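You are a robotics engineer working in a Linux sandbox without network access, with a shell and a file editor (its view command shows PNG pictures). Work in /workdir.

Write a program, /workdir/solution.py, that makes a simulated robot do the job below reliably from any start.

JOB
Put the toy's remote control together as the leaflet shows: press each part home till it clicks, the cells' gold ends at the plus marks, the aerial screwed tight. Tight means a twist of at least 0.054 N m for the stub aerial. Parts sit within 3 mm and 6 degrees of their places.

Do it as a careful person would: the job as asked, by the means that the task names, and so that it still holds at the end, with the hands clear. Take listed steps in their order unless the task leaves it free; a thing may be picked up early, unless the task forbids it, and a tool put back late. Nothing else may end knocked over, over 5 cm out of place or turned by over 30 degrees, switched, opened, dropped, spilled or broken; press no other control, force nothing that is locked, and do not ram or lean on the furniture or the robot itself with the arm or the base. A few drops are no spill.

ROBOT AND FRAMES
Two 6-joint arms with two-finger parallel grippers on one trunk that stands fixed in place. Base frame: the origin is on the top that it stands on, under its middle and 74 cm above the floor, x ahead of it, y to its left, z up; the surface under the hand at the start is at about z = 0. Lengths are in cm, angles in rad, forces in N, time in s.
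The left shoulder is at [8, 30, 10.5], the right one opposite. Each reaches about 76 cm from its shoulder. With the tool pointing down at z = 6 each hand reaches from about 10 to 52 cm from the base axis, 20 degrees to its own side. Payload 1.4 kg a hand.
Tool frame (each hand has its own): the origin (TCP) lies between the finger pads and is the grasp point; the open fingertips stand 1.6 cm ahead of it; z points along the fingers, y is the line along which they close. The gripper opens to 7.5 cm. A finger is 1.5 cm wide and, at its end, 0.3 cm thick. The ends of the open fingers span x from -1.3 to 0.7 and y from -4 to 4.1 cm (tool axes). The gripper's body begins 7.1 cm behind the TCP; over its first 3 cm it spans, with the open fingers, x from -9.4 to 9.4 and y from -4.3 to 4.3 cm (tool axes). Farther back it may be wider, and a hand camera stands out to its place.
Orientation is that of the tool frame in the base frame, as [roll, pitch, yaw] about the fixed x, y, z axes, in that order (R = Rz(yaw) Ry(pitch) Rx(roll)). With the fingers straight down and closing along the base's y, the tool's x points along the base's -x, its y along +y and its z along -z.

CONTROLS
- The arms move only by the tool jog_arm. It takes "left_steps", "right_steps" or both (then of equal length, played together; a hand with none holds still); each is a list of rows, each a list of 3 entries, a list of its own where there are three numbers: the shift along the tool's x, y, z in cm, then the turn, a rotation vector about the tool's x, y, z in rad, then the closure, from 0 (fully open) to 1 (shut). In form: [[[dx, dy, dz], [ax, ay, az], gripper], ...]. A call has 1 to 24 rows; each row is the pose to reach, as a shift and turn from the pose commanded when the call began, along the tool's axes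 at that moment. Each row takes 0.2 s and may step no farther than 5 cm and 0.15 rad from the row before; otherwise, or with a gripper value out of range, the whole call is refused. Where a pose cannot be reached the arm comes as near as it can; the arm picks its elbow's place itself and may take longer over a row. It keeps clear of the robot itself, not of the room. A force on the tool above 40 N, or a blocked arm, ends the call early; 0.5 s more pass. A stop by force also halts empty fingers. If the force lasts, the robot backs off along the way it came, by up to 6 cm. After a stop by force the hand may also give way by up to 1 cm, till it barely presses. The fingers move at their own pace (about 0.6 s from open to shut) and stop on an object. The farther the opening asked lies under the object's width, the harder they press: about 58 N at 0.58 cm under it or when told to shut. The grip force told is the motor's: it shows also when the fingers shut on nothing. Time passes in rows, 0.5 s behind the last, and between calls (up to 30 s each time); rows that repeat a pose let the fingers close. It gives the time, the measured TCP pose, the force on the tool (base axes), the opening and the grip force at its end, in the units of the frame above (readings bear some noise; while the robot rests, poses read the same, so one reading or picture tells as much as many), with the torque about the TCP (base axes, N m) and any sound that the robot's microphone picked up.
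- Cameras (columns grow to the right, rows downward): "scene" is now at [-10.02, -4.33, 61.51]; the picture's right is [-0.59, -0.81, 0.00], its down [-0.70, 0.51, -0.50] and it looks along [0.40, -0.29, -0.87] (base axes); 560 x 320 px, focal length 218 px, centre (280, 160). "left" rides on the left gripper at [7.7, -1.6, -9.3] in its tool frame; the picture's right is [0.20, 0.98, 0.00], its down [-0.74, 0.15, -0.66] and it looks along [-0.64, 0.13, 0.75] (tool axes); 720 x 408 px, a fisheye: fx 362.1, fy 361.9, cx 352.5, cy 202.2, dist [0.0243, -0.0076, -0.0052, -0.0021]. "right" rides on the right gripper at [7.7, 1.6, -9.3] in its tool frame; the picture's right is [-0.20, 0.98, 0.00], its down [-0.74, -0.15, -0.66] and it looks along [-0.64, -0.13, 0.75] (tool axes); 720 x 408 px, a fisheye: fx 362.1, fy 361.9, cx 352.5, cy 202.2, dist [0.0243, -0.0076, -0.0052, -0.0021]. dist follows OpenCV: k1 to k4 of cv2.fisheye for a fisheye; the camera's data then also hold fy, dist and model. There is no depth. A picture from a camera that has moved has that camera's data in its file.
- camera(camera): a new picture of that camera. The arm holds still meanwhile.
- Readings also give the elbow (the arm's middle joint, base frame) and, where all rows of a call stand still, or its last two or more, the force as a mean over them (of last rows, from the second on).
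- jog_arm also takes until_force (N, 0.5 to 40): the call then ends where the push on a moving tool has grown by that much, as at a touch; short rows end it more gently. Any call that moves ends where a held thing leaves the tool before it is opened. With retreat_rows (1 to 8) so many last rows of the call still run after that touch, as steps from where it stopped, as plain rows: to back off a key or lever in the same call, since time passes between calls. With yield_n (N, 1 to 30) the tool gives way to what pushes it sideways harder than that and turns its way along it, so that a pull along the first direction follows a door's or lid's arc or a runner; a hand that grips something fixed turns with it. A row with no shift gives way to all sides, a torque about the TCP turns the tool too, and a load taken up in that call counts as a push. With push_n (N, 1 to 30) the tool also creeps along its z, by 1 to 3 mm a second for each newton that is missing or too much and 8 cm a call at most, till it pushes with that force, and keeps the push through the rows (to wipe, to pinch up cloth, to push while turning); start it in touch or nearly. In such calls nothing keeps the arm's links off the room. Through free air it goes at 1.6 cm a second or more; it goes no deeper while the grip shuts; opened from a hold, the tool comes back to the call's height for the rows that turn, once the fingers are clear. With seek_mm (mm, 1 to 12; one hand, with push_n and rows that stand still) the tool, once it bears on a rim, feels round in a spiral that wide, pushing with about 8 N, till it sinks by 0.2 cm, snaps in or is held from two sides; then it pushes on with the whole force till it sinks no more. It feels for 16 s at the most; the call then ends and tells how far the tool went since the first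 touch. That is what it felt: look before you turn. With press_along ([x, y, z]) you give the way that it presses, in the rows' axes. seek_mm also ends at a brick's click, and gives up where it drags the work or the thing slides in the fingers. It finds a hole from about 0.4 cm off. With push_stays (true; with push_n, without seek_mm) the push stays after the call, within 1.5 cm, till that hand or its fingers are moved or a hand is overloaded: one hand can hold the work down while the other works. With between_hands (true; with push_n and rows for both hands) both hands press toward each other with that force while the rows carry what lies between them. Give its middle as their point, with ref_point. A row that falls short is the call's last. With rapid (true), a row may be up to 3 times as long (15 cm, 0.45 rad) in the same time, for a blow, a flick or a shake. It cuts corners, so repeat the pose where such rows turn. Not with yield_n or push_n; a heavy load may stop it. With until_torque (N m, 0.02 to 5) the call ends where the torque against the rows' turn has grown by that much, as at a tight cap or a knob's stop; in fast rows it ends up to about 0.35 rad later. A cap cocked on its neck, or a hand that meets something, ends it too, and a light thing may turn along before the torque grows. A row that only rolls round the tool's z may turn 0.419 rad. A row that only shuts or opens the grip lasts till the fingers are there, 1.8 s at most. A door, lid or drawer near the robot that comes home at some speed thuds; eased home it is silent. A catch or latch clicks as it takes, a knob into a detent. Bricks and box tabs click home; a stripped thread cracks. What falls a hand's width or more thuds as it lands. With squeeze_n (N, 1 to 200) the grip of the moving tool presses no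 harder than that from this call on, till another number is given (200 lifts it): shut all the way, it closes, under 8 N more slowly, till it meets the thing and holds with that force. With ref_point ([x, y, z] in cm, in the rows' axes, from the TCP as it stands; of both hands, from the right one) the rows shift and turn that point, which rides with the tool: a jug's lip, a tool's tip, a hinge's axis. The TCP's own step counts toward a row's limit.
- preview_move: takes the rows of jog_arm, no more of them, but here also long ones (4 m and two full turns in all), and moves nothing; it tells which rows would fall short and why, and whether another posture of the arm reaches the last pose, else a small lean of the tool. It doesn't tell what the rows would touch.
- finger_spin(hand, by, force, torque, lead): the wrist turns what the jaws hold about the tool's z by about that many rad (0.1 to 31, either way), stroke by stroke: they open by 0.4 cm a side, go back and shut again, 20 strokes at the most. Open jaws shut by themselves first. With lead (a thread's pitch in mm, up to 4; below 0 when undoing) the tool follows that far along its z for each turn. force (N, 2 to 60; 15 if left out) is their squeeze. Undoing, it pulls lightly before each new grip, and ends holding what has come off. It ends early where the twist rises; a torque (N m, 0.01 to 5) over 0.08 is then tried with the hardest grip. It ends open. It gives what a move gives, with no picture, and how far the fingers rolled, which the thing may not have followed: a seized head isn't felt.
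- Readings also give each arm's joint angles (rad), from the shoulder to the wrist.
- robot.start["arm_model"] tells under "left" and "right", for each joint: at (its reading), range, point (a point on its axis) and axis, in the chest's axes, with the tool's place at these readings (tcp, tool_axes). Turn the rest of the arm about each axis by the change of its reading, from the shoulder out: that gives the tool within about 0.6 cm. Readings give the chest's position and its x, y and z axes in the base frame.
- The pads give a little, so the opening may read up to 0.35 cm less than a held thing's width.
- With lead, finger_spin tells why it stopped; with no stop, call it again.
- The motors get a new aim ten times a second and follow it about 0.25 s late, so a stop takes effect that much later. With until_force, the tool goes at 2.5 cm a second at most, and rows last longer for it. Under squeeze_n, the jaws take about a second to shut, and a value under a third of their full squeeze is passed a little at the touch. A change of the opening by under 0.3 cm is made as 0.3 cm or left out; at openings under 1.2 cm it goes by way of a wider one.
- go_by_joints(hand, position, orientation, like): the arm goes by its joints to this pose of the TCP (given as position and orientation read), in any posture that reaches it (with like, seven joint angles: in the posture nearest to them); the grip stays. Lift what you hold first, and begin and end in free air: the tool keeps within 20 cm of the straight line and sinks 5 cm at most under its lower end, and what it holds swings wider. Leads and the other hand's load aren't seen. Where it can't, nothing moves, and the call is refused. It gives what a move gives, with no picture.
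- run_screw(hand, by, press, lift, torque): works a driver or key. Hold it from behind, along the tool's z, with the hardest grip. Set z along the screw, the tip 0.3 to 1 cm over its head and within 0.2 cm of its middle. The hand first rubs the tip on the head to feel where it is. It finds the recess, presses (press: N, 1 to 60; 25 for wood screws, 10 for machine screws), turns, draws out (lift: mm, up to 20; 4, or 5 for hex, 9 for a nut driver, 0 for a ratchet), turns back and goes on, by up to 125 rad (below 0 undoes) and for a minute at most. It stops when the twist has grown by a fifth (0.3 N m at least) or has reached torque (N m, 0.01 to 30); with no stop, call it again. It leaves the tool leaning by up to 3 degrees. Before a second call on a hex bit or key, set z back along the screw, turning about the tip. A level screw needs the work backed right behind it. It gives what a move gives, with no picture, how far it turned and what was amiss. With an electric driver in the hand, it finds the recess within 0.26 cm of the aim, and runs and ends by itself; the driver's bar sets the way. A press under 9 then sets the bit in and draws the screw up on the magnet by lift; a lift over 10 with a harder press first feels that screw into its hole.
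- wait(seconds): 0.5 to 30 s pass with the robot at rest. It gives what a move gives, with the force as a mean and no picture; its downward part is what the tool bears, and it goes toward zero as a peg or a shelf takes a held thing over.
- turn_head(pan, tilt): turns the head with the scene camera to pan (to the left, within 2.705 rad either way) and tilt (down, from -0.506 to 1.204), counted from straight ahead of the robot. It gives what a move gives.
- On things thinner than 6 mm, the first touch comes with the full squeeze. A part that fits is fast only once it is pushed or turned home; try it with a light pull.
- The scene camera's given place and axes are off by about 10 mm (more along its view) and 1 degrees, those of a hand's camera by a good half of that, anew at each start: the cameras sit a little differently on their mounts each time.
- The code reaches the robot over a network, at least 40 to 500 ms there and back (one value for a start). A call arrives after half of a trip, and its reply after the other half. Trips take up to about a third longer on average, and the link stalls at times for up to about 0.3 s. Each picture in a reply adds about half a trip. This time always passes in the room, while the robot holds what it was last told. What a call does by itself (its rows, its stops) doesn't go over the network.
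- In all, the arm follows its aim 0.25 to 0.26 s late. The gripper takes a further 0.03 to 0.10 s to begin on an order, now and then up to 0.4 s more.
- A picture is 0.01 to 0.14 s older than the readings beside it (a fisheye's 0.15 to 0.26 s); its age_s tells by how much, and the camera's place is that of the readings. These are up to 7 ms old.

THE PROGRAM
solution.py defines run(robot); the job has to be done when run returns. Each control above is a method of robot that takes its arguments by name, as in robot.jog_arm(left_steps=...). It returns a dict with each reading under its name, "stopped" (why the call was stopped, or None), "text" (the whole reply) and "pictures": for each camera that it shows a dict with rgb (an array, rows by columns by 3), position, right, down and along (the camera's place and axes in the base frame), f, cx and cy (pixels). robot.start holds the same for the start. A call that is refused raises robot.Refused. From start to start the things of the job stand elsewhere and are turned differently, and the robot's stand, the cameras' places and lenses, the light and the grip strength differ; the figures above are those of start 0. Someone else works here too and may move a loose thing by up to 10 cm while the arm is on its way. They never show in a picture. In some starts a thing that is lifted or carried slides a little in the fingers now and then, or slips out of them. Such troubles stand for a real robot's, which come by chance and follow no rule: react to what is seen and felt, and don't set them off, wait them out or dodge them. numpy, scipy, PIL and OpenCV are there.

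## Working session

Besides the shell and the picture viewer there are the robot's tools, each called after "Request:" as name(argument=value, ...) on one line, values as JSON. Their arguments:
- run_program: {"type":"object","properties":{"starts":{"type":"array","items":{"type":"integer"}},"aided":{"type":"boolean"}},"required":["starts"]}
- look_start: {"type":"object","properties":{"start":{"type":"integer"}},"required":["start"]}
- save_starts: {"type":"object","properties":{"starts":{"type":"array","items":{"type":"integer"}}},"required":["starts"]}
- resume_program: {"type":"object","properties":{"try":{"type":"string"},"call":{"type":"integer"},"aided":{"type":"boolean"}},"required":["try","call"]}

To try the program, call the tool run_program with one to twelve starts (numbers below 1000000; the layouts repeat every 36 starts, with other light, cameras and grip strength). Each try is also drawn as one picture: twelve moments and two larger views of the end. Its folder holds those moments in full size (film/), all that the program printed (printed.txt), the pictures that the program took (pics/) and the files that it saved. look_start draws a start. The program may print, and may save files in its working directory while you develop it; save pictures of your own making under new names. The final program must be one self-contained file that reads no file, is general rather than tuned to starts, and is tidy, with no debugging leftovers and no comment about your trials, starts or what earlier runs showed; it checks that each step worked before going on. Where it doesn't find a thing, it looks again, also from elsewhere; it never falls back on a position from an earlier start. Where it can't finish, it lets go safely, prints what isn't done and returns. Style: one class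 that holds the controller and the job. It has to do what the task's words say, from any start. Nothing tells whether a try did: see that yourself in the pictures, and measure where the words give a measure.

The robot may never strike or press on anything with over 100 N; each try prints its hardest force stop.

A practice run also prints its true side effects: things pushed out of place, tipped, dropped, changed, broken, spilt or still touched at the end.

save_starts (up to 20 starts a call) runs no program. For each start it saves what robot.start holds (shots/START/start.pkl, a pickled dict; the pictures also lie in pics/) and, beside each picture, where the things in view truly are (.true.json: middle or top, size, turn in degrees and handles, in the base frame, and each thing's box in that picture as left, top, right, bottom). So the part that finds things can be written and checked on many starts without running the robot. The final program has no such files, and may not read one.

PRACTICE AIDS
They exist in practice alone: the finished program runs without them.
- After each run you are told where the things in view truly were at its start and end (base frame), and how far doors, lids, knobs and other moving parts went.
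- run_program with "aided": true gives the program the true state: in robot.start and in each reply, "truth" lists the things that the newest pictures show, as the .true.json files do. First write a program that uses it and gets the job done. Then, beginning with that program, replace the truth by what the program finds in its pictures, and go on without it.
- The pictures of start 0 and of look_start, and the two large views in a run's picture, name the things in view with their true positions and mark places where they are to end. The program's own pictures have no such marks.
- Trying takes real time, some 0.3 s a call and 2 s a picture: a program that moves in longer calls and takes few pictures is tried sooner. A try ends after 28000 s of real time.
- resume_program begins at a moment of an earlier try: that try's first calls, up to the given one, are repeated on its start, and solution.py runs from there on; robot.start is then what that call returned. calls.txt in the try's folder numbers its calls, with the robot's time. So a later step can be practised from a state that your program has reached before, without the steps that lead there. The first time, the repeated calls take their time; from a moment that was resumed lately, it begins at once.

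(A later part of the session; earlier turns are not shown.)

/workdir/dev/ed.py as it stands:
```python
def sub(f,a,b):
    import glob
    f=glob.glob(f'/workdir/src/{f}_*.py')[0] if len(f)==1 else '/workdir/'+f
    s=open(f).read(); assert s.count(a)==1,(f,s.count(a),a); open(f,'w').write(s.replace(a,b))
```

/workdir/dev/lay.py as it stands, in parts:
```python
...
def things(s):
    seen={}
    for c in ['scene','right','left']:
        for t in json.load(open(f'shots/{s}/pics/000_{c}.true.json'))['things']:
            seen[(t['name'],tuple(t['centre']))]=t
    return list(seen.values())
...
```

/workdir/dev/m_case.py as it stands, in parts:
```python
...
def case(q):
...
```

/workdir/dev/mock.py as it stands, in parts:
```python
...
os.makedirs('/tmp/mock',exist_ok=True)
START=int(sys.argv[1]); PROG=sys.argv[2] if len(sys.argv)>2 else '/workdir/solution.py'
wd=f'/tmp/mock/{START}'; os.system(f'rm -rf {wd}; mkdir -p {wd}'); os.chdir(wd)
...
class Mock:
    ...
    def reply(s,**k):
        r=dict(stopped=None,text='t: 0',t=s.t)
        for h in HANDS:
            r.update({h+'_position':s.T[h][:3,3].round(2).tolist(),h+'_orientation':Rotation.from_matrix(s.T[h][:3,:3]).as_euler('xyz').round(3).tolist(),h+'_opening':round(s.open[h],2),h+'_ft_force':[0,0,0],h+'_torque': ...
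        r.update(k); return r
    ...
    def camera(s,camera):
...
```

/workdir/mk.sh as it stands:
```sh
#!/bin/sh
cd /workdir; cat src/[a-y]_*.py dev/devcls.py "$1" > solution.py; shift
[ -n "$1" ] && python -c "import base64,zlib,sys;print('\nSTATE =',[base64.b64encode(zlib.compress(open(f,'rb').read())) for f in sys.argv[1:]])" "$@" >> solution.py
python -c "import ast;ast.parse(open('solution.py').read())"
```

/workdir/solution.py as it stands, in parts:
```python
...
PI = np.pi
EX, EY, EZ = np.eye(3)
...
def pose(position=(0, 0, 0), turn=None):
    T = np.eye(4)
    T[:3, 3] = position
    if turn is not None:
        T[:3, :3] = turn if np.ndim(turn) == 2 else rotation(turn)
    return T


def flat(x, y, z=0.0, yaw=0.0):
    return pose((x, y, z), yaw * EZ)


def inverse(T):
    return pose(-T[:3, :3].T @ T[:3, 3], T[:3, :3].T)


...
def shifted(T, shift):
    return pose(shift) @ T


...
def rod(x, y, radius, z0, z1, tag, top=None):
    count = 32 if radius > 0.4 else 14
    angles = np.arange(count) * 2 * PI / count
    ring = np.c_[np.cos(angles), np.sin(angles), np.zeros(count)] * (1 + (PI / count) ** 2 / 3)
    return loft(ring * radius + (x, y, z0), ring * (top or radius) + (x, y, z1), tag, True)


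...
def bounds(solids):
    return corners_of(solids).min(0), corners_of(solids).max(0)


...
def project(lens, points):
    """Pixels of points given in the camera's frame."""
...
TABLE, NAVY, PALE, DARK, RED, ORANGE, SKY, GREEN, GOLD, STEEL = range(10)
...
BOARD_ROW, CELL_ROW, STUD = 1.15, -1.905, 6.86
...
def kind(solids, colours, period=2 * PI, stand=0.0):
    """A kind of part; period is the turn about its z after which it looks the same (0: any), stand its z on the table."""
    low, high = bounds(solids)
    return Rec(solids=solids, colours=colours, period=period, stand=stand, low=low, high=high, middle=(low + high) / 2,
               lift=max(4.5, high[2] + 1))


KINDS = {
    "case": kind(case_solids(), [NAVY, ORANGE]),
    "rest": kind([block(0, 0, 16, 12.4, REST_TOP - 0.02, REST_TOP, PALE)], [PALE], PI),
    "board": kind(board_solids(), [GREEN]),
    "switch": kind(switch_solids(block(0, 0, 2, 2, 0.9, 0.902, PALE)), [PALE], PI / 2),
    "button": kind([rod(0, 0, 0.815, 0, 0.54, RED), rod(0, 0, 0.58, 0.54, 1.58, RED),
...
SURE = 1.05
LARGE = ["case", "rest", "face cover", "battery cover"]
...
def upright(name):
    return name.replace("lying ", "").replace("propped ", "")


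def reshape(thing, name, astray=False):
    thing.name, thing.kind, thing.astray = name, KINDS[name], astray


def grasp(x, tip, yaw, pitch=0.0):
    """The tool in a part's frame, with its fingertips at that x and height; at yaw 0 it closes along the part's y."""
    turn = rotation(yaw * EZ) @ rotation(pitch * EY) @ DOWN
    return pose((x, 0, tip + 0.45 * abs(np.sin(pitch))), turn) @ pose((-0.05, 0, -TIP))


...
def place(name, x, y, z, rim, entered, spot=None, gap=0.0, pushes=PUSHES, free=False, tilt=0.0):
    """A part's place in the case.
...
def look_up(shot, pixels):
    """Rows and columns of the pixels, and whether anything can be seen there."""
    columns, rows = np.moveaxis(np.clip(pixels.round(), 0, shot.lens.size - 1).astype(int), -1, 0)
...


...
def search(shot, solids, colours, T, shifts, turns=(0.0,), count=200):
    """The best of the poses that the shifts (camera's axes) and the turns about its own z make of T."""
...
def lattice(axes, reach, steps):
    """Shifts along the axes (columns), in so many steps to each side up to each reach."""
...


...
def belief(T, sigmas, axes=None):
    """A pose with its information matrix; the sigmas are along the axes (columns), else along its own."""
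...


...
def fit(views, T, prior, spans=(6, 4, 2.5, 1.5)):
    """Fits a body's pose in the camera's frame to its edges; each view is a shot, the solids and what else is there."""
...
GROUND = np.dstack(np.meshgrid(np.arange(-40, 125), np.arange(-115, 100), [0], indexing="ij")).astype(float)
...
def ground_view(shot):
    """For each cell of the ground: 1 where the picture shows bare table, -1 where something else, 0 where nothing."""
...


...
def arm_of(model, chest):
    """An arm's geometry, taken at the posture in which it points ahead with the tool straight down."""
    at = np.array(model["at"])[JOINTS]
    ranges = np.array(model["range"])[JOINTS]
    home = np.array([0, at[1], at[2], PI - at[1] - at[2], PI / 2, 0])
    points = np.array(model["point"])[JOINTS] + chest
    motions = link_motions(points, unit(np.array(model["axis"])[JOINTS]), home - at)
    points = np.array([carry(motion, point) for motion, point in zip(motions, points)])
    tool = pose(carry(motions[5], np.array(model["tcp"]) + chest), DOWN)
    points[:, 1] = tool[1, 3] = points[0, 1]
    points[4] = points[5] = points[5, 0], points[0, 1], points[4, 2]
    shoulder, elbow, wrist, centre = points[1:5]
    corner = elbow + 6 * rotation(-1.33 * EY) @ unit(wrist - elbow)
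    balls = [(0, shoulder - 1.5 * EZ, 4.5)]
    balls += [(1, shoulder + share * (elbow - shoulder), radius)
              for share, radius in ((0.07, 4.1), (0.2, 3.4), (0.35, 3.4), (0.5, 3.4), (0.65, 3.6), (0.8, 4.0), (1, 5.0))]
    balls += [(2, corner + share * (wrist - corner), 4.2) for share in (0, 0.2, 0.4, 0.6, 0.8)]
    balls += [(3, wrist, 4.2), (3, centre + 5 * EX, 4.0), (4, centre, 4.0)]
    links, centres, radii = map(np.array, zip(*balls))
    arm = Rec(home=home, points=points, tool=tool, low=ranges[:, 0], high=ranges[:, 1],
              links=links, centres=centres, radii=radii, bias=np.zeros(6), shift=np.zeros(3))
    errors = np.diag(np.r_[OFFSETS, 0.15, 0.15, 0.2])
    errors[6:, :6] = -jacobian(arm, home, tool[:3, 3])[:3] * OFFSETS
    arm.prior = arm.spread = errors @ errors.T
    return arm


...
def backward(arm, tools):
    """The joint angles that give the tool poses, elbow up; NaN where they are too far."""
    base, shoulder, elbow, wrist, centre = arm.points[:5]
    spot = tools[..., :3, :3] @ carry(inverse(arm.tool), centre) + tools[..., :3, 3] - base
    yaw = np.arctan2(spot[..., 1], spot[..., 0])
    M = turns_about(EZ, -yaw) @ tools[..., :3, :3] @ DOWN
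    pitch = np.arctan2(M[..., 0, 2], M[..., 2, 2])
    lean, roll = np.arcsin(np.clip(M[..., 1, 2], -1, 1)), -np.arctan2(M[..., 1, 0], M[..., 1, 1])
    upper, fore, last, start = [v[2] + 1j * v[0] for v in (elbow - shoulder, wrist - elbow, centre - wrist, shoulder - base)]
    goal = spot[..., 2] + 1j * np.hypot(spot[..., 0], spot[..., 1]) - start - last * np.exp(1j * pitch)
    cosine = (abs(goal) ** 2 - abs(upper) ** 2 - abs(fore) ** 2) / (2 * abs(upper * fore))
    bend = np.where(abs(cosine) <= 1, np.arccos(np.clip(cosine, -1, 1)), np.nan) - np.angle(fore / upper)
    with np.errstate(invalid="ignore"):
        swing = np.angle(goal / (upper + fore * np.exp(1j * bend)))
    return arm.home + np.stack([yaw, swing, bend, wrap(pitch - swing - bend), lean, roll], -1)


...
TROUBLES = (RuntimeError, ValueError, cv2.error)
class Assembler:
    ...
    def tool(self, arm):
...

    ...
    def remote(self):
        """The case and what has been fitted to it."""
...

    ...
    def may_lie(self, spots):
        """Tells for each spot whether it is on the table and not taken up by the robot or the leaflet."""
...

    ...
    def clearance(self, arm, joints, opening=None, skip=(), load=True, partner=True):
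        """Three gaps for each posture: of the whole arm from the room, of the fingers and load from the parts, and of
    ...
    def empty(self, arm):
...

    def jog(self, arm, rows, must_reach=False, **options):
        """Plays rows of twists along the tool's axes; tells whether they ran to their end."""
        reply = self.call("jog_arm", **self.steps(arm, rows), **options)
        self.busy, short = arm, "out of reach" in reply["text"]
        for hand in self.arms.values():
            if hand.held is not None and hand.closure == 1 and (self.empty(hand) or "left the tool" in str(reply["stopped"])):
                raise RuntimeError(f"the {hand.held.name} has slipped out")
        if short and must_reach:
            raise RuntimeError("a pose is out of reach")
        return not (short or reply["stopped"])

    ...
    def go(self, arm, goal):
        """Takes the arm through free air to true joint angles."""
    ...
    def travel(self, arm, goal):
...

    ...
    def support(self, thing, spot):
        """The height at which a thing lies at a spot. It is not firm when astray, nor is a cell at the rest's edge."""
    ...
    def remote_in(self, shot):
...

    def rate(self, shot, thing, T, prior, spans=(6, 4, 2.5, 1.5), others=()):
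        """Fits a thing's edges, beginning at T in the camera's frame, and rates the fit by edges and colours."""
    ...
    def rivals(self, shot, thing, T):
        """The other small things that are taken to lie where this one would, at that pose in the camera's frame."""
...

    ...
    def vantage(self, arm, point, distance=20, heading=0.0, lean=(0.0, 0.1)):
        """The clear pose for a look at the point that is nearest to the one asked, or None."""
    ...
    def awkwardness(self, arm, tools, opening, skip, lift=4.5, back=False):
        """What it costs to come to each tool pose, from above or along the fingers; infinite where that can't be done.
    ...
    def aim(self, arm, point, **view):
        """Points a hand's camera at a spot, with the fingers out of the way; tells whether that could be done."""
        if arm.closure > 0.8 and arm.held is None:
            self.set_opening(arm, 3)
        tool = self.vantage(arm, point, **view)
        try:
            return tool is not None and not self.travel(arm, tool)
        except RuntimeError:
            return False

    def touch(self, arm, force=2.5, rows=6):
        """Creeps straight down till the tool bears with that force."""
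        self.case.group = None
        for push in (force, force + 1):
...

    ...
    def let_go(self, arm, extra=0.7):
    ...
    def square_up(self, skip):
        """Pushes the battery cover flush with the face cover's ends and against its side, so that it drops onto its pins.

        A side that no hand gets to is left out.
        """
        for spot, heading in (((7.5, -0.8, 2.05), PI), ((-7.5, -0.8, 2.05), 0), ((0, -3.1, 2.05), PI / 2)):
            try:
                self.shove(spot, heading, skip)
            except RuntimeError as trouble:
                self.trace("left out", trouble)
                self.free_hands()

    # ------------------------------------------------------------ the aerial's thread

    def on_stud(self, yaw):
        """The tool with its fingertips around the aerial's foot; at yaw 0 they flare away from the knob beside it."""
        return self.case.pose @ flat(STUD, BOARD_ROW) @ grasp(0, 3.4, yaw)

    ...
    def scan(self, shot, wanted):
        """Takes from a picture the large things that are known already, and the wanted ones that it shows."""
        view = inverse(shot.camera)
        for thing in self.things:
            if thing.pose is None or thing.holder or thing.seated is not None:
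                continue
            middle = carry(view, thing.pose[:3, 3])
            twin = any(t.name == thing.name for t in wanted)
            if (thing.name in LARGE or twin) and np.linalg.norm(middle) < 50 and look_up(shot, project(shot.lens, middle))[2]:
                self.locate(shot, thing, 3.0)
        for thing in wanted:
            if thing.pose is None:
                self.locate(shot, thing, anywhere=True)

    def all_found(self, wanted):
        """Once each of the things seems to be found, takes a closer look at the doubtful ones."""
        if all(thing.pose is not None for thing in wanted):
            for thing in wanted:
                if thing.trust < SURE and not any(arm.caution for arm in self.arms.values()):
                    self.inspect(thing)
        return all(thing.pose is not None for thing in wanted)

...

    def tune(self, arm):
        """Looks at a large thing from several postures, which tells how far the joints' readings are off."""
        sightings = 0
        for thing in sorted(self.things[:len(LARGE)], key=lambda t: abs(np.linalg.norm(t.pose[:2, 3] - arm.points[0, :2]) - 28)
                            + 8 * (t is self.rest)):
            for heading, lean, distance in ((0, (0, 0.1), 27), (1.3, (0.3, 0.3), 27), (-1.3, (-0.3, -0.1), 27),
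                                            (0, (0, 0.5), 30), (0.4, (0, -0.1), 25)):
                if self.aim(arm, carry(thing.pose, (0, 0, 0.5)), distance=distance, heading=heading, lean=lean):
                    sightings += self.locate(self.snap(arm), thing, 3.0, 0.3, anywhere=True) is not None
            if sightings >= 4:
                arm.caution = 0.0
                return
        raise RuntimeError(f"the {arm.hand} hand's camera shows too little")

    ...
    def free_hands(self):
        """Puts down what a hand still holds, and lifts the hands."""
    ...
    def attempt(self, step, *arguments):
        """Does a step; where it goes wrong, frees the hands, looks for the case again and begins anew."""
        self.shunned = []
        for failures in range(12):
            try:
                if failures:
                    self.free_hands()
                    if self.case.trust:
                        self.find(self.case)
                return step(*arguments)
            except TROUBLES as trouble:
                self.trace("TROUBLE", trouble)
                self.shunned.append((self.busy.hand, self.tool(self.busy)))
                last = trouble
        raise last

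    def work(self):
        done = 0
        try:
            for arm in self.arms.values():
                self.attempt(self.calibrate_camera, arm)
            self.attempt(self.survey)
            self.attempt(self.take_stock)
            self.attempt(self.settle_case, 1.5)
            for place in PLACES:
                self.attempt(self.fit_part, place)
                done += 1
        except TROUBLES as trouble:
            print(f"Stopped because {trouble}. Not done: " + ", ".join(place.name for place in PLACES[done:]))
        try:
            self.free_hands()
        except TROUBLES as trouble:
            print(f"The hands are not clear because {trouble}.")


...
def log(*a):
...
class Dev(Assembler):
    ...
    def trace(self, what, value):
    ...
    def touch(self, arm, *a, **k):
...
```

```bash
cd /workdir && awk 'length>120 && !/self.trace/ {print FILENAME":"FNR": "$0}' src/*.py | sed 's/^src\///'
```

```text
b_parts.py:34:                    rod(side * 5.62, BOARD_ROW, 0.4, 0.25, 1.17, NAVY), rod(side * 5.62, BOARD_ROW, 0.18, 1.17, 1.7, NAVY),
b_parts.py:72:     return [rod(0, 0, 0.666, 0, 1.34, DARK), rod(0, 0, 0.666, 1.34, 1.89, DARK, 0.35), rod(0, 0, 0.317, 1.89, 6.48, DARK, 0.228),
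b_parts.py:73:             rod(0, 0, 0.224, 6.48, 6.58, RED, 0.324), rod(0, 0, 0.324, 6.58, 6.95, RED), rod(0, 0, 0.324, 6.95, 7.2, RED, 0.18)]
b_parts.py:85:         loops = [[(x, side * (opening / 2 + y), z) for x, y in ((0.72, inner), (0.72, outer), (far, outer), (far, inner))]
b_parts.py:92:     """A kind of part; period is the turn about its z after which it looks the same (0: any), stand its z on the table."""
b_parts.py:150:     return [Rec(tool=grasp(x, tip, yaw, pitch), width=width, cost=cost + 3 * abs(pitch), ground=ground, spare=spare, feels=True)
b_parts.py:158:     return shifted(tips @ pose(turn=slant / opening * np.cross(EZ, hold.tool[:3, 1])) @ inverse(tips) @ hold.tool, lift * EZ)
b_parts.py:177:     """Adds the kind and the holds of a part that has rolled over about its x and lies on its side or is propped on its tip.
c_vision.py:65:     grid = np.dstack(np.meshgrid(*[np.arange(a - 3 * step, b + 3 * step, step) for a, b in zip(seen.min(0), seen.max(0))]))
c_vision.py:227:     """The middle of the leaflet's foot, with x pointing to its back: a straight edge 42 cm long with bare table around it."""
d_arm.py:46:               for share, radius in ((0.07, 4.1), (0.2, 3.4), (0.35, 3.4), (0.5, 3.4), (0.65, 3.6), (0.8, 4.0), (1, 5.0))]
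d_arm.py:76:     upper, fore, last, start = [v[2] + 1j * v[0] for v in (elbow - shoulder, wrist - elbow, centre - wrist, shoulder - base)]
e_motion.py:58:                 boxes += [(t.pose, *bounds([s])) for s in t.kind.solids] if apart else [(t.pose, t.kind.low, t.kind.high)]
e_motion.py:129:             if hand.held is not None and hand.closure == 1 and (self.empty(hand) or "left the tool" in str(reply["stopped"])):
e_motion.py:172:         needs = [min(gaps.min() - 0.3, most) for gaps, most in zip(self.clearance(arm, np.array([start, goal])), margin)]
e_motion.py:183:         scatter = self.random.normal(size=(400, 6)) * self.random.uniform(0.1, 1, (400, 1)) * (0.4, 0.5, 0.5, 0.4, 0.2, 0.6)
e_motion.py:231:         self.go(other, parks[np.argmax(gaps + 6 * np.minimum(room, 3) + 6 * np.minimum(near, 3) - 2 * abs(parks[:, 0]))])
f_look.py:36:         """The shot without what may hide a thing: its neighbours, parts loose in the case and the part in the fingers."""
f_look.py:106:         _, T = search(shot, solids, colours, T, lattice(axes, (reach, reach, 0), (6, 6, 0)), np.arange(-count, count + 1) * step)
f_look.py:125:         """Tells whether a thing can lie at that pose in the camera's frame; astray, it must not be a bit of the remote."""
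f_look.py:146:                 upright(t.name) == upright(thing.name) or t.trust > result.trust for t in self.rivals(shot, thing, result.pose))
f_look.py:175:                 found.append((result.merit - 0.2 * (astray != inside) - 0.05 * (name != known[0]), (name, astray), result))
f_look.py:194:                     size = radius * shot.lens.focal[0] / (centre[2] if shot.lens.dist is None else np.linalg.norm(centre))
f_look.py:221:                     found.append((abs(np.log(share)) + away / 8 + doubt, flat(*spot[:2], self.support(thing, spot).height)))
f_look.py:241:             noise = np.linalg.inv(result.information + 1e-3 * np.eye(6)) * 4 + np.diag([0.1 ** 2] * 3 + [0.006 ** 2] * 3)
h_handle.py:30:         joints = backward(arm, np.array([tips @ flat(0, 0, 0, -turn * share) @ inverse(tips) @ tool for share in shares]))
h_handle.py:109:         fits = [self.rate(shot, self.case, T, belief(T, [0.5] * 3 + [0.08] * 3), (10, 6, 4, 2.5, 1.5)) for T in (along, behind)]
h_handle.py:276:         """Brings the fingertips over the handiest of some tool poses in the case's frame; gives the arm and that pose."""
h_handle.py:306:         """Sweeps the fingertips level into the remote at a spot of its outline, which pushes in what stands out there."""
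h_handle.py:312:         ends = [self.awkwardness(arm, self.case.pose @ shifted(tools, 1.85 * ahead), 0.0, skip) for arm in self.arms.values()]
h_handle.py:322:         """Pushes the battery cover flush with the face cover's ends and against its side, so that it drops onto its pins.
h_handle.py:343:         spans = [(a, b) for a in range(len(yaws)) for b in range(a, min(a + 13, len(yaws))) if (costs[a:b + 1] < 1.3).all()]
h_handle.py:344:         a, b = max(spans, key=lambda span: span[1] - span[0] - 0.01 * abs(yaws[span[0]] + yaws[span[1]]), default=(0, 0))
h_handle.py:363:         """Turns the aerial down its thread in long strokes till it is near the end, and reads the twist that this takes."""
i_find.py:18:         _, guess = search(shots[0], solids, [NAVY, ORANGE, PALE], given, lattice(np.eye(3), (4, 4, 0), (8, 8, 0)), count=3000)
i_find.py:19:         fitted = fit([(shots[0], solids, [])], guess, belief(given, [2, 2, 1.5, 0.02, 0.02, 0.02]), (5, 4, 3, 2, 1.5)).pose
i_find.py:24:         """Finds the leaflet and the table's edges; there are walls at two of these and a neighbour's table at the third."""
i_find.py:46:             if (thing.name in LARGE or twin) and np.linalg.norm(middle) < 50 and look_up(shot, project(shot.lens, middle))[2]:
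i_find.py:63:         worth = (self.may_lie(GROUND) & (reach > 7) & (reach < 56)) * np.exp(-(((GROUND - (25, -5, 0)) / (30, 55, 1)) ** 2).sum(2))
i_find.py:80:                     clear = (ground_view(shot) != 0) & (np.linalg.norm(GROUND - shot.camera[:3, 3], axis=2) < distance + 11)
i_find.py:122:         for thing in sorted(self.things[:len(LARGE)], key=lambda t: abs(np.linalg.norm(t.pose[:2, 3] - arm.points[0, :2]) - 28)
i_find.py:148:         """Finds the small parts, so as to keep clear of them. One that stays hidden is looked for when its turn comes."""
j_job.py:10:         costs = np.array([self.awkwardness(arm, tools, 2.5, self.remote()).reshape(len(poses), -1) for arm in self.arms.values()])
j_job.py:35:             return [place.pose @ flat(0, 0, 0, yaw) for yaw in np.arange(0, 2 * PI - 0.01, KINDS[place.name].period or PI / 6)]
j_job.py:42:         """The goals for a part that is to go on a place, what lies in the fingers' way there, and how tool poses suit."""
j_job.py:105:         found = self.rate(shot, part, T, belief(T, (0.1, 0.1, 0.05, 0.02, 0.02, 0.02)), (10, 6, 4, 2.5, 1.5), self.remote_in(shot))
```

```bash
cd /workdir && cat > /tmp/tidy.py <<'EOF'
exec(open('dev/ed.py').read())
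sub('b', '''                   rod(side * 5.62, BOARD_ROW, 0.4, 0.25, 1.17, NAVY), rod(side * 5.62, BOARD_ROW, 0.18, 1.17, 1.7, NAVY),
''', '''                   rod(side * 5.62, BOARD_ROW, 0.4, 0.25, 1.17, NAVY),
                   rod(side * 5.62, BOARD_ROW, 0.18, 1.17, 1.7, NAVY),
''')
sub('b', '''    return [rod(0, 0, 0.666, 0, 1.34, DARK), rod(0, 0, 0.666, 1.34, 1.89, DARK, 0.35), rod(0, 0, 0.317, 1.89, 6.48, DARK, 0.228),
            rod(0, 0, 0.224, 6.48, 6.58, RED, 0.324), rod(0, 0, 0.324, 6.58, 6.95, RED), rod(0, 0, 0.324, 6.95, 7.2, RED, 0.18)]
''', '''    return [rod(0, 0, 0.666, 0, 1.34, DARK), rod(0, 0, 0.666, 1.34, 1.89, DARK, 0.35),
            rod(0, 0, 0.317, 1.89, 6.48, DARK, 0.228), rod(0, 0, 0.224, 6.48, 6.58, RED, 0.324),
            rod(0, 0, 0.324, 6.58, 6.95, RED), rod(0, 0, 0.324, 6.95, 7.2, RED, 0.18)]
''')
sub('b', '''        loops = [[(x, side * (opening / 2 + y), z) for x, y in ((0.72, inner), (0.72, outer), (far, outer), (far, inner))]
''', '''        loops = [[(x, side * (opening / 2 + y), z)
                  for x, y in ((0.72, inner), (0.72, outer), (far, outer), (far, inner))]
''')
sub('b', '''    """A kind of part; period is the turn about its z after which it looks the same (0: any), stand its z on the table."""''',
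 '''    """A kind of part: it looks the same after a turn by period (0: any), and stand is its z when on the table."""''')
sub('b', '''    return [Rec(tool=grasp(x, tip, yaw, pitch), width=width, cost=cost + 3 * abs(pitch), ground=ground, spare=spare, feels=True)
            for x, cost in spots for yaw in yaws for pitch in pitches]''', '''    return [Rec(tool=grasp(x, tip, yaw, pitch), width=width, cost=cost + 3 * abs(pitch), ground=ground, spare=spare,
                feels=True) for x, cost in spots for yaw in yaws for pitch in pitches]''')
sub('b', '''    return shifted(tips @ pose(turn=slant / opening * np.cross(EZ, hold.tool[:3, 1])) @ inverse(tips) @ hold.tool, lift * EZ)
''', '''    lean = pose(turn=slant / opening * np.cross(EZ, hold.tool[:3, 1]))
    return shifted(tips @ lean @ inverse(tips) @ hold.tool, lift * EZ)
''')
sub('b', '''Adds the kind and the holds of a part that has rolled over about its x and lies on its side or is propped on its tip.''',
 '''Adds the kind and the holds of a part that has rolled over about its x, onto its side or its tip.''')
sub('c', '''    grid = np.dstack(np.meshgrid(*[np.arange(a - 3 * step, b + 3 * step, step) for a, b in zip(seen.min(0), seen.max(0))]))
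''', '''    ticks = [np.arange(low - 3 * step, high + 3 * step, step) for low, high in zip(seen.min(0), seen.max(0))]
    grid = np.dstack(np.meshgrid(*ticks))
''')
sub('c', '''"""The middle of the leaflet's foot, with x pointing to its back: a straight edge 42 cm long with bare table around it."""''',
 '''"""The middle of the leaflet's foot, with x pointing to its back: an edge 42 cm long with bare table around it."""''')
sub('d', '''    balls += [(1, shoulder + share * (elbow - shoulder), radius)
              for share, radius in ((0.07, 4.1), (0.2, 3.4), (0.35, 3.4), (0.5, 3.4), (0.65, 3.6), (0.8, 4.0), (1, 5.0))]
''', '''    balls += [(1, shoulder + share * (elbow - shoulder), radius) for share, radius in
              ((0.07, 4.1), (0.2, 3.4), (0.35, 3.4), (0.5, 3.4), (0.65, 3.6), (0.8, 4.0), (1, 5.0))]
''')
sub('d', '''    upper, fore, last, start = [v[2] + 1j * v[0] for v in (elbow - shoulder, wrist - elbow, centre - wrist, shoulder - base)]
''', '''    start, upper, fore, last = [link[2] + 1j * link[0] for link in np.diff(arm.points[:5], axis=0)]
''')
sub('d', '''    base, shoulder, elbow, wrist, centre = arm.points[:5]
    spot = tools''', '''    base, centre = arm.points[[0, 4]]
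    spot = tools''')
sub('e', '''                boxes += [(t.pose, *bounds([s])) for s in t.kind.solids] if apart else [(t.pose, t.kind.low, t.kind.high)]
''', '''                extents = [bounds([s]) for s in t.kind.solids] if apart else [(t.kind.low, t.kind.high)]
                boxes += [(t.pose, *extent) for extent in extents]
''')
sub('e', '''        self.busy, short = arm, "out of reach" in reply["text"]
        for hand in self.arms.values():
            if hand.held is not None and hand.closure == 1 and (self.empty(hand) or "left the tool" in str(reply["stopped"])):
''', '''        self.busy, short, lost = arm, "out of reach" in reply["text"], "left the tool" in str(reply["stopped"])
        for hand in self.arms.values():
            if hand.held is not None and hand.closure == 1 and (lost or self.empty(hand)):
''')
sub('e', '''        needs = [min(gaps.min() - 0.3, most) for gaps, most in zip(self.clearance(arm, np.array([start, goal])), margin)]
''', '''        at_ends = self.clearance(arm, np.array([start, goal]))
        needs = [min(gaps.min() - 0.3, most) for gaps, most in zip(at_ends, margin)]
''')
sub('e', '''        scatter = self.random.normal(size=(400, 6)) * self.random.uniform(0.1, 1, (400, 1)) * (0.4, 0.5, 0.5, 0.4, 0.2, 0.6)
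        nodes = start + shares * (goal - start) + scatter
''', '''        scatter = self.random.normal(size=(400, 6)) * self.random.uniform(0.1, 1, (400, 1))
        nodes = start + shares * (goal - start) + scatter * (0.4, 0.5, 0.5, 0.4, 0.2, 0.6)
''')
sub('e', '''        self.go(other, parks[np.argmax(gaps + 6 * np.minimum(room, 3) + 6 * np.minimum(near, 3) - 2 * abs(parks[:, 0]))])
''', '''        merits = gaps + 6 * np.minimum(room, 3) + 6 * np.minimum(near, 3) - 2 * abs(parks[:, 0])
        self.go(other, parks[merits.argmax()])
''')
sub('f', '''The shot without what may hide a thing: its neighbours, parts loose in the case and the part in the fingers.''',
 '''The shot without what may hide a thing: its neighbours, parts loose in the case and the part held.''')
sub('f', '''        _, T = search(shot, solids, colours, T, lattice(axes, (reach, reach, 0), (6, 6, 0)), np.arange(-count, count + 1) * step)
''', '''        turns = np.arange(-count, count + 1) * step
        _, T = search(shot, solids, colours, T, lattice(axes, (reach, reach, 0), (6, 6, 0)), turns)
''')
sub('f', '''Tells whether a thing can lie at that pose in the camera's frame; astray, it must not be a bit of the remote.''',
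 '''Tells whether a thing can lie at that pose in the camera's frame, and is not just a bit of the remote.''')
sub('f', '''                upright(t.name) == upright(thing.name) or t.trust > result.trust for t in self.rivals(shot, thing, result.pose))
''', '''                upright(t.name) == upright(thing.name) or t.trust > result.trust
                for t in self.rivals(shot, thing, result.pose))
''')
sub('f', '''                found.append((result.merit - 0.2 * (astray != inside) - 0.05 * (name != known[0]), (name, astray), result))
''', '''                doubt = 0.2 * (astray != inside) + 0.05 * (name != known[0])
                found.append((result.merit - doubt, (name, astray), result))
''')
sub('f', '''                    size = radius * shot.lens.focal[0] / (centre[2] if shot.lens.dist is None else np.linalg.norm(centre))
''', '''                    distance = centre[2] if shot.lens.dist is None else np.linalg.norm(centre)
                    size = radius * shot.lens.focal[0] / distance
''')
sub('f', '''                    found.append((abs(np.log(share)) + away / 8 + doubt, flat(*spot[:2], self.support(thing, spot).height)))
''', '''                    guess = flat(*spot[:2], self.support(thing, spot).height)
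                    found.append((abs(np.log(share)) + away / 8 + doubt, guess))
''')
sub('f', '''            noise = np.linalg.inv(result.information + 1e-3 * np.eye(6)) * 4 + np.diag([0.1 ** 2] * 3 + [0.006 ** 2] * 3)
''', '''            noise = 4 * np.linalg.inv(result.information + 1e-3 * np.eye(6)) + np.diag([0.1] * 3 + [0.006] * 3) ** 2
''')
sub('h', '''        joints = backward(arm, np.array([tips @ flat(0, 0, 0, -turn * share) @ inverse(tips) @ tool for share in shares]))
''', '''        turns = np.array([flat(0, 0, 0, -turn * share) for share in shares])
        joints = backward(arm, tips @ turns @ inverse(tips) @ tool)
''')
sub('h', '''        fits = [self.rate(shot, self.case, T, belief(T, [0.5] * 3 + [0.08] * 3), (10, 6, 4, 2.5, 1.5)) for T in (along, behind)]
''', '''        fits = [self.rate(shot, self.case, T, belief(T, [0.5] * 3 + [0.08] * 3), (10, 6, 4, 2.5, 1.5))
                for T in (along, behind)]
''')
sub('h', '''Brings the fingertips over the handiest of some tool poses in the case's frame; gives the arm and that pose.''',
 '''Brings the fingertips over the handiest of some tool poses in the case's frame; gives the arm and pose.''')
sub('h', '''Sweeps the fingertips level into the remote at a spot of its outline, which pushes in what stands out there.''',
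 '''Sweeps the fingertips level up to a spot of the remote's outline, which pushes in what stands out there.''')
sub('h', '''        ends = [self.awkwardness(arm, self.case.pose @ shifted(tools, 1.85 * ahead), 0.0, skip) for arm in self.arms.values()]
''', '''        ends = [self.awkwardness(arm, self.case.pose @ shifted(tools, 1.85 * ahead), 0.0, skip)
                for arm in self.arms.values()]
''')
sub('h', '''Pushes the battery cover flush with the face cover's ends and against its side, so that it drops onto its pins.''',
 '''Pushes the battery cover flush with the face cover's ends and side, so that it drops onto its pins.''')
sub('h', '''        spans = [(a, b) for a in range(len(yaws)) for b in range(a, min(a + 13, len(yaws))) if (costs[a:b + 1] < 1.3).all()]
        a, b = max(spans, key=lambda span: span[1] - span[0] - 0.01 * abs(yaws[span[0]] + yaws[span[1]]), default=(0, 0))
        return yaws[a], yaws[b]
''', '''        spans = [(yaws[a], yaws[b]) for a in range(len(yaws)) for b in range(a, min(a + 13, len(yaws)))
                 if (costs[a:b + 1] < 1.3).all()]
        return max(spans, key=lambda span: span[0] - span[1] - 0.002 * abs(sum(span)), default=(yaws[0], yaws[0]))
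''')
sub('h', '''Turns the aerial down its thread in long strokes till it is near the end, and reads the twist that this takes.''',
 '''Turns the aerial down its thread in long strokes till near the end, and reads the twist that this takes.''')
sub('i', '''        _, guess = search(shots[0], solids, [NAVY, ORANGE, PALE], given, lattice(np.eye(3), (4, 4, 0), (8, 8, 0)), count=3000)
        fitted = fit([(shots[0], solids, [])], guess, belief(given, [2, 2, 1.5, 0.02, 0.02, 0.02]), (5, 4, 3, 2, 1.5)).pose
''', '''        shifts, prior = lattice(np.eye(3), (4, 4, 0), (8, 8, 0)), belief(given, [2, 2, 1.5, 0.02, 0.02, 0.02])
        _, guess = search(shots[0], solids, [NAVY, ORANGE, PALE], given, shifts, count=3000)
        fitted = fit([(shots[0], solids, [])], guess, prior, (5, 4, 3, 2, 1.5)).pose
''')
sub('i', '''Finds the leaflet and the table's edges; there are walls at two of these and a neighbour's table at the third.''',
 '''Finds the leaflet and the table's edges; walls stand at two of these and a neighbour's table at a third.''')
sub('i', '''            twin = any(t.name == thing.name for t in wanted)
            if (thing.name in LARGE or twin) and np.linalg.norm(middle) < 50 and look_up(shot, project(shot.lens, middle))[2]:
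''', '''            in_view = np.linalg.norm(middle) < 50 and look_up(shot, project(shot.lens, middle))[2]
            if in_view and (thing.name in LARGE or any(t.name == thing.name for t in wanted)):
''')
sub('i', '''        worth = (self.may_lie(GROUND) & (reach > 7) & (reach < 56)) * np.exp(-(((GROUND - (25, -5, 0)) / (30, 55, 1)) ** 2).sum(2))
''', '''        worth = np.exp(-(((GROUND - (25, -5, 0)) / (30, 55, 1)) ** 2).sum(2))
        worth *= self.may_lie(GROUND) & (reach > 7) & (reach < 56)
''')
sub('i', '''                    clear = (ground_view(shot) != 0) & (np.linalg.norm(GROUND - shot.camera[:3, 3], axis=2) < distance + 11)
''', '''                    close = np.linalg.norm(GROUND - shot.camera[:3, 3], axis=2) < distance + 11
                    clear = close & (ground_view(shot) != 0)
''')
sub('i', '''        sightings = 0
        for thing in sorted(self.things[:len(LARGE)], key=lambda t: abs(np.linalg.norm(t.pose[:2, 3] - arm.points[0, :2]) - 28)
                            + 8 * (t is self.rest)):
''', '''        def unhandy(thing):
            return abs(np.linalg.norm(thing.pose[:2, 3] - arm.points[0, :2]) - 28) + 8 * (thing is self.rest)

        sightings = 0
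        for thing in sorted(self.things[:len(LARGE)], key=unhandy):
''')
sub('i', '''Finds the small parts, so as to keep clear of them. One that stays hidden is looked for when its turn comes.''',
 '''Finds the small parts, so as to keep clear of them. One that stays hidden is sought when its turn comes.''')
sub('j', '''        costs = np.array([self.awkwardness(arm, tools, 2.5, self.remote()).reshape(len(poses), -1) for arm in self.arms.values()])
''', '''        costs = np.array([self.awkwardness(arm, tools, 2.5, self.remote()).reshape(len(poses), -1)
                          for arm in self.arms.values()])
''')
sub('j', '''            return [place.pose @ flat(0, 0, 0, yaw) for yaw in np.arange(0, 2 * PI - 0.01, KINDS[place.name].period or PI / 6)]
''', '''            yaws = np.arange(0, 2 * PI - 0.01, KINDS[place.name].period or PI / 6)
            return [place.pose @ flat(0, 0, 0, yaw) for yaw in yaws]
''')
sub('j', '''The goals for a part that is to go on a place, what lies in the fingers' way there, and how tool poses suit.''',
 '''The goals for a part that is to go on a place, what lies in the fingers' way, and how tool poses suit.''')
sub('j', '''        found = self.rate(shot, part, T, belief(T, (0.1, 0.1, 0.05, 0.02, 0.02, 0.02)), (10, 6, 4, 2.5, 1.5), self.remote_in(shot))
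''', '''        prior = belief(T, (0.1, 0.1, 0.05, 0.02, 0.02, 0.02))
        found = self.rate(shot, part, T, prior, (10, 6, 4, 2.5, 1.5), self.remote_in(shot))
''')
# behaviour
sub('i', '''                if thing.trust < SURE and not any(arm.caution for arm in self.arms.values()):
''', '''                if thing.pose is not None and thing.trust < SURE and self.tuned():
''')
sub('i', '''    def tune(self, arm):
''', '''    def tuned(self):
        return not any(arm.caution for arm in self.arms.values())

    def tune(self, arm):
''')
sub('j', '''                    if self.case.trust:
''', '''                    if self.tuned():
''')
sub('h', '''        tool = self.vantage(arm, point, **view)
        try:
            return tool is not None and not self.travel(arm, tool)
        except RuntimeError:
            return False
''', '''        tool = self.vantage(arm, point, **view)
        if tool is None:
            return False
        try:
            self.travel(arm, tool)
        except RuntimeError:
            return False
        return True
''')
sub('j', '''    def work(self):
''', '''    def stand_back(self):
        """Ends with empty, lifted hands. A part that can't be put aside is lowered and let go where it is."""
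        for in_place in (False, False, True):
            try:
                for arm in self.arms.values():
                    if in_place and arm.held is not None:
                        self.touch(arm, rows=24)
                        self.let_go(arm)
                return self.free_hands()
            except TROUBLES as trouble:
                last = trouble
        print(f"The hands are not clear because {last}.")

    def work(self):
''')
sub('j', '''        try:
            self.free_hands()
        except TROUBLES as trouble:
            print(f"The hands are not clear because {trouble}.")


def run''', '''        self.stand_back()


def run''')
EOF
python /tmp/tidy.py && cat > final.sh <<'EOF'
#!/bin/sh
# builds the clean solution.py from src
cd /workdir
cat src/[a-y]_*.py | grep -v '^ *self\.trace(' | python -c "
import sys,re
s=sys.stdin.read()
s=s.replace('except RuntimeError as trouble:\n                self.free_hands()','except RuntimeError:\n                self.free_hands()')
s=re.sub(r'\n{4,}','\n\n\n',s)
assert 'trace' not in s
open('solution.py','w').write(s)"
python -c "import ast;ast.parse(open('solution.py').read())"
awk 'length>120' solution.py | wc -l; wc -l solution.py
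EOF
chmod +x final.sh && ./final.sh && cat > dev/lint.py <<'EOF'
import ast,collections,re
s=open('/workdir/solution.py').read(); t=ast.parse(s)
words=collections.Counter(re.findall(r'[A-Za-z_]\w*', re.sub(r'""".*?"""','',s,flags=re.S)))
for n in ast.walk(t):
    if isinstance(n,(ast.FunctionDef,ast.ClassDef)) and words[n.name]<2: print('unused def',n.name)
    if isinstance(n,ast.FunctionDef):
        st={x.id for x in ast.walk(n) if isinstance(x,ast.Name) and isinstance(x.ctx,ast.Store)}|{a.arg for a in n.args.args}
        ld={x.id for x in ast.walk(n) if isinstance(x,ast.Name) and isinstance(x.ctx,ast.Load)}
        if st-ld-{'_'}: print('unused in',n.name,st-ld-{'_'})
    if isinstance(n,ast.keyword) and n.arg and words[n.arg]<2: print('kw once',n.arg)
    if isinstance(n,ast.Attribute) and isinstance(n.ctx,ast.Store) and words[n.attr]<2: print('attr once',n.attr)
for n in t.body:
    if isinstance(n,ast.Assign):
        for x in ast.walk(n.targets[0]):
            if isinstance(x,ast.Name) and words[x.id]<2: print('unused const',x.id)
EOF
python dev/lint.py; cat dev/smoke.sh
```

```text
0
2405 solution.py
unused def run
unused def __init__
unused in steps {'self'}
unused in beyond {'self'}
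unused in has_moved {'self'}
unused in end_for_end {'self'}
unused in viewpoints {'self'}
unused in off_by {'self'}
unused in tumble {'self'}
kw once borderMode
kw once return_indices
kw once sigmaY
kw once borderType
kw once invalid
kw once squeeze_n
kw once push_n
kw once press_along
kw once indices
kw once return_predecessors
kw once seconds
#!/bin/bash
cd /workdir; export OMP_NUM_THREADS=1
for s in "$@"; do timeout 560 python dev/mock.py $s > /tmp/m$s.txt 2>&1 & done; wait
for s in "$@"; do tail -4 /tmp/m$s.txt | cut -c1-200; grep -h "TROUBLE\|  at \|Error" /tmp/mock/$s/log.txt | cut -c1-150 | head -12; done
```

```bash
cd /workdir && export OMP_NUM_THREADS=1 && ./mk.sh dev/none.py && timeout 570 dev/smoke.sh 3 21 2>&1 | tail -30; ./final.sh; python -c "import solution"
```

```text
mock 3 done in 183 s; robot time 854
   TROUBLE c226 the lying switch has been moved
      at pick:1683 < fetch:1599 < stand_up:2246 < bring:2259 < fit_part:2340
   TROUBLE c562 the aerial does not go onto its pins
      at insert:1859 < bring:2264 < fit_part:2340
ENOUGH
mock 21 done in 225 s; robot time 1184
   TROUBLE c322 the button does not go onto its pins
      at insert:1859 < bring:2264 < fit_part:2340
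   TROUBLE c443 the button does not go onto its pins
      at insert:1859 < bring:2264 < fit_part:2340
   TROUBLE c564 the button does not go onto its pins
      at insert:1859 < bring:2264 < fit_part:2340
   TROUBLE c685 the button does not go onto its pins
      at insert:1859 < bring:2264 < fit_part:2340
   TROUBLE c828 the button does not go onto its pins
      at insert:1859 < bring:2264 < fit_part:2340
   TROUBLE c949 the button does not go onto its pins
      at insert:1859 < bring:2264 < fit_part:2340
0
2405 solution.py
```

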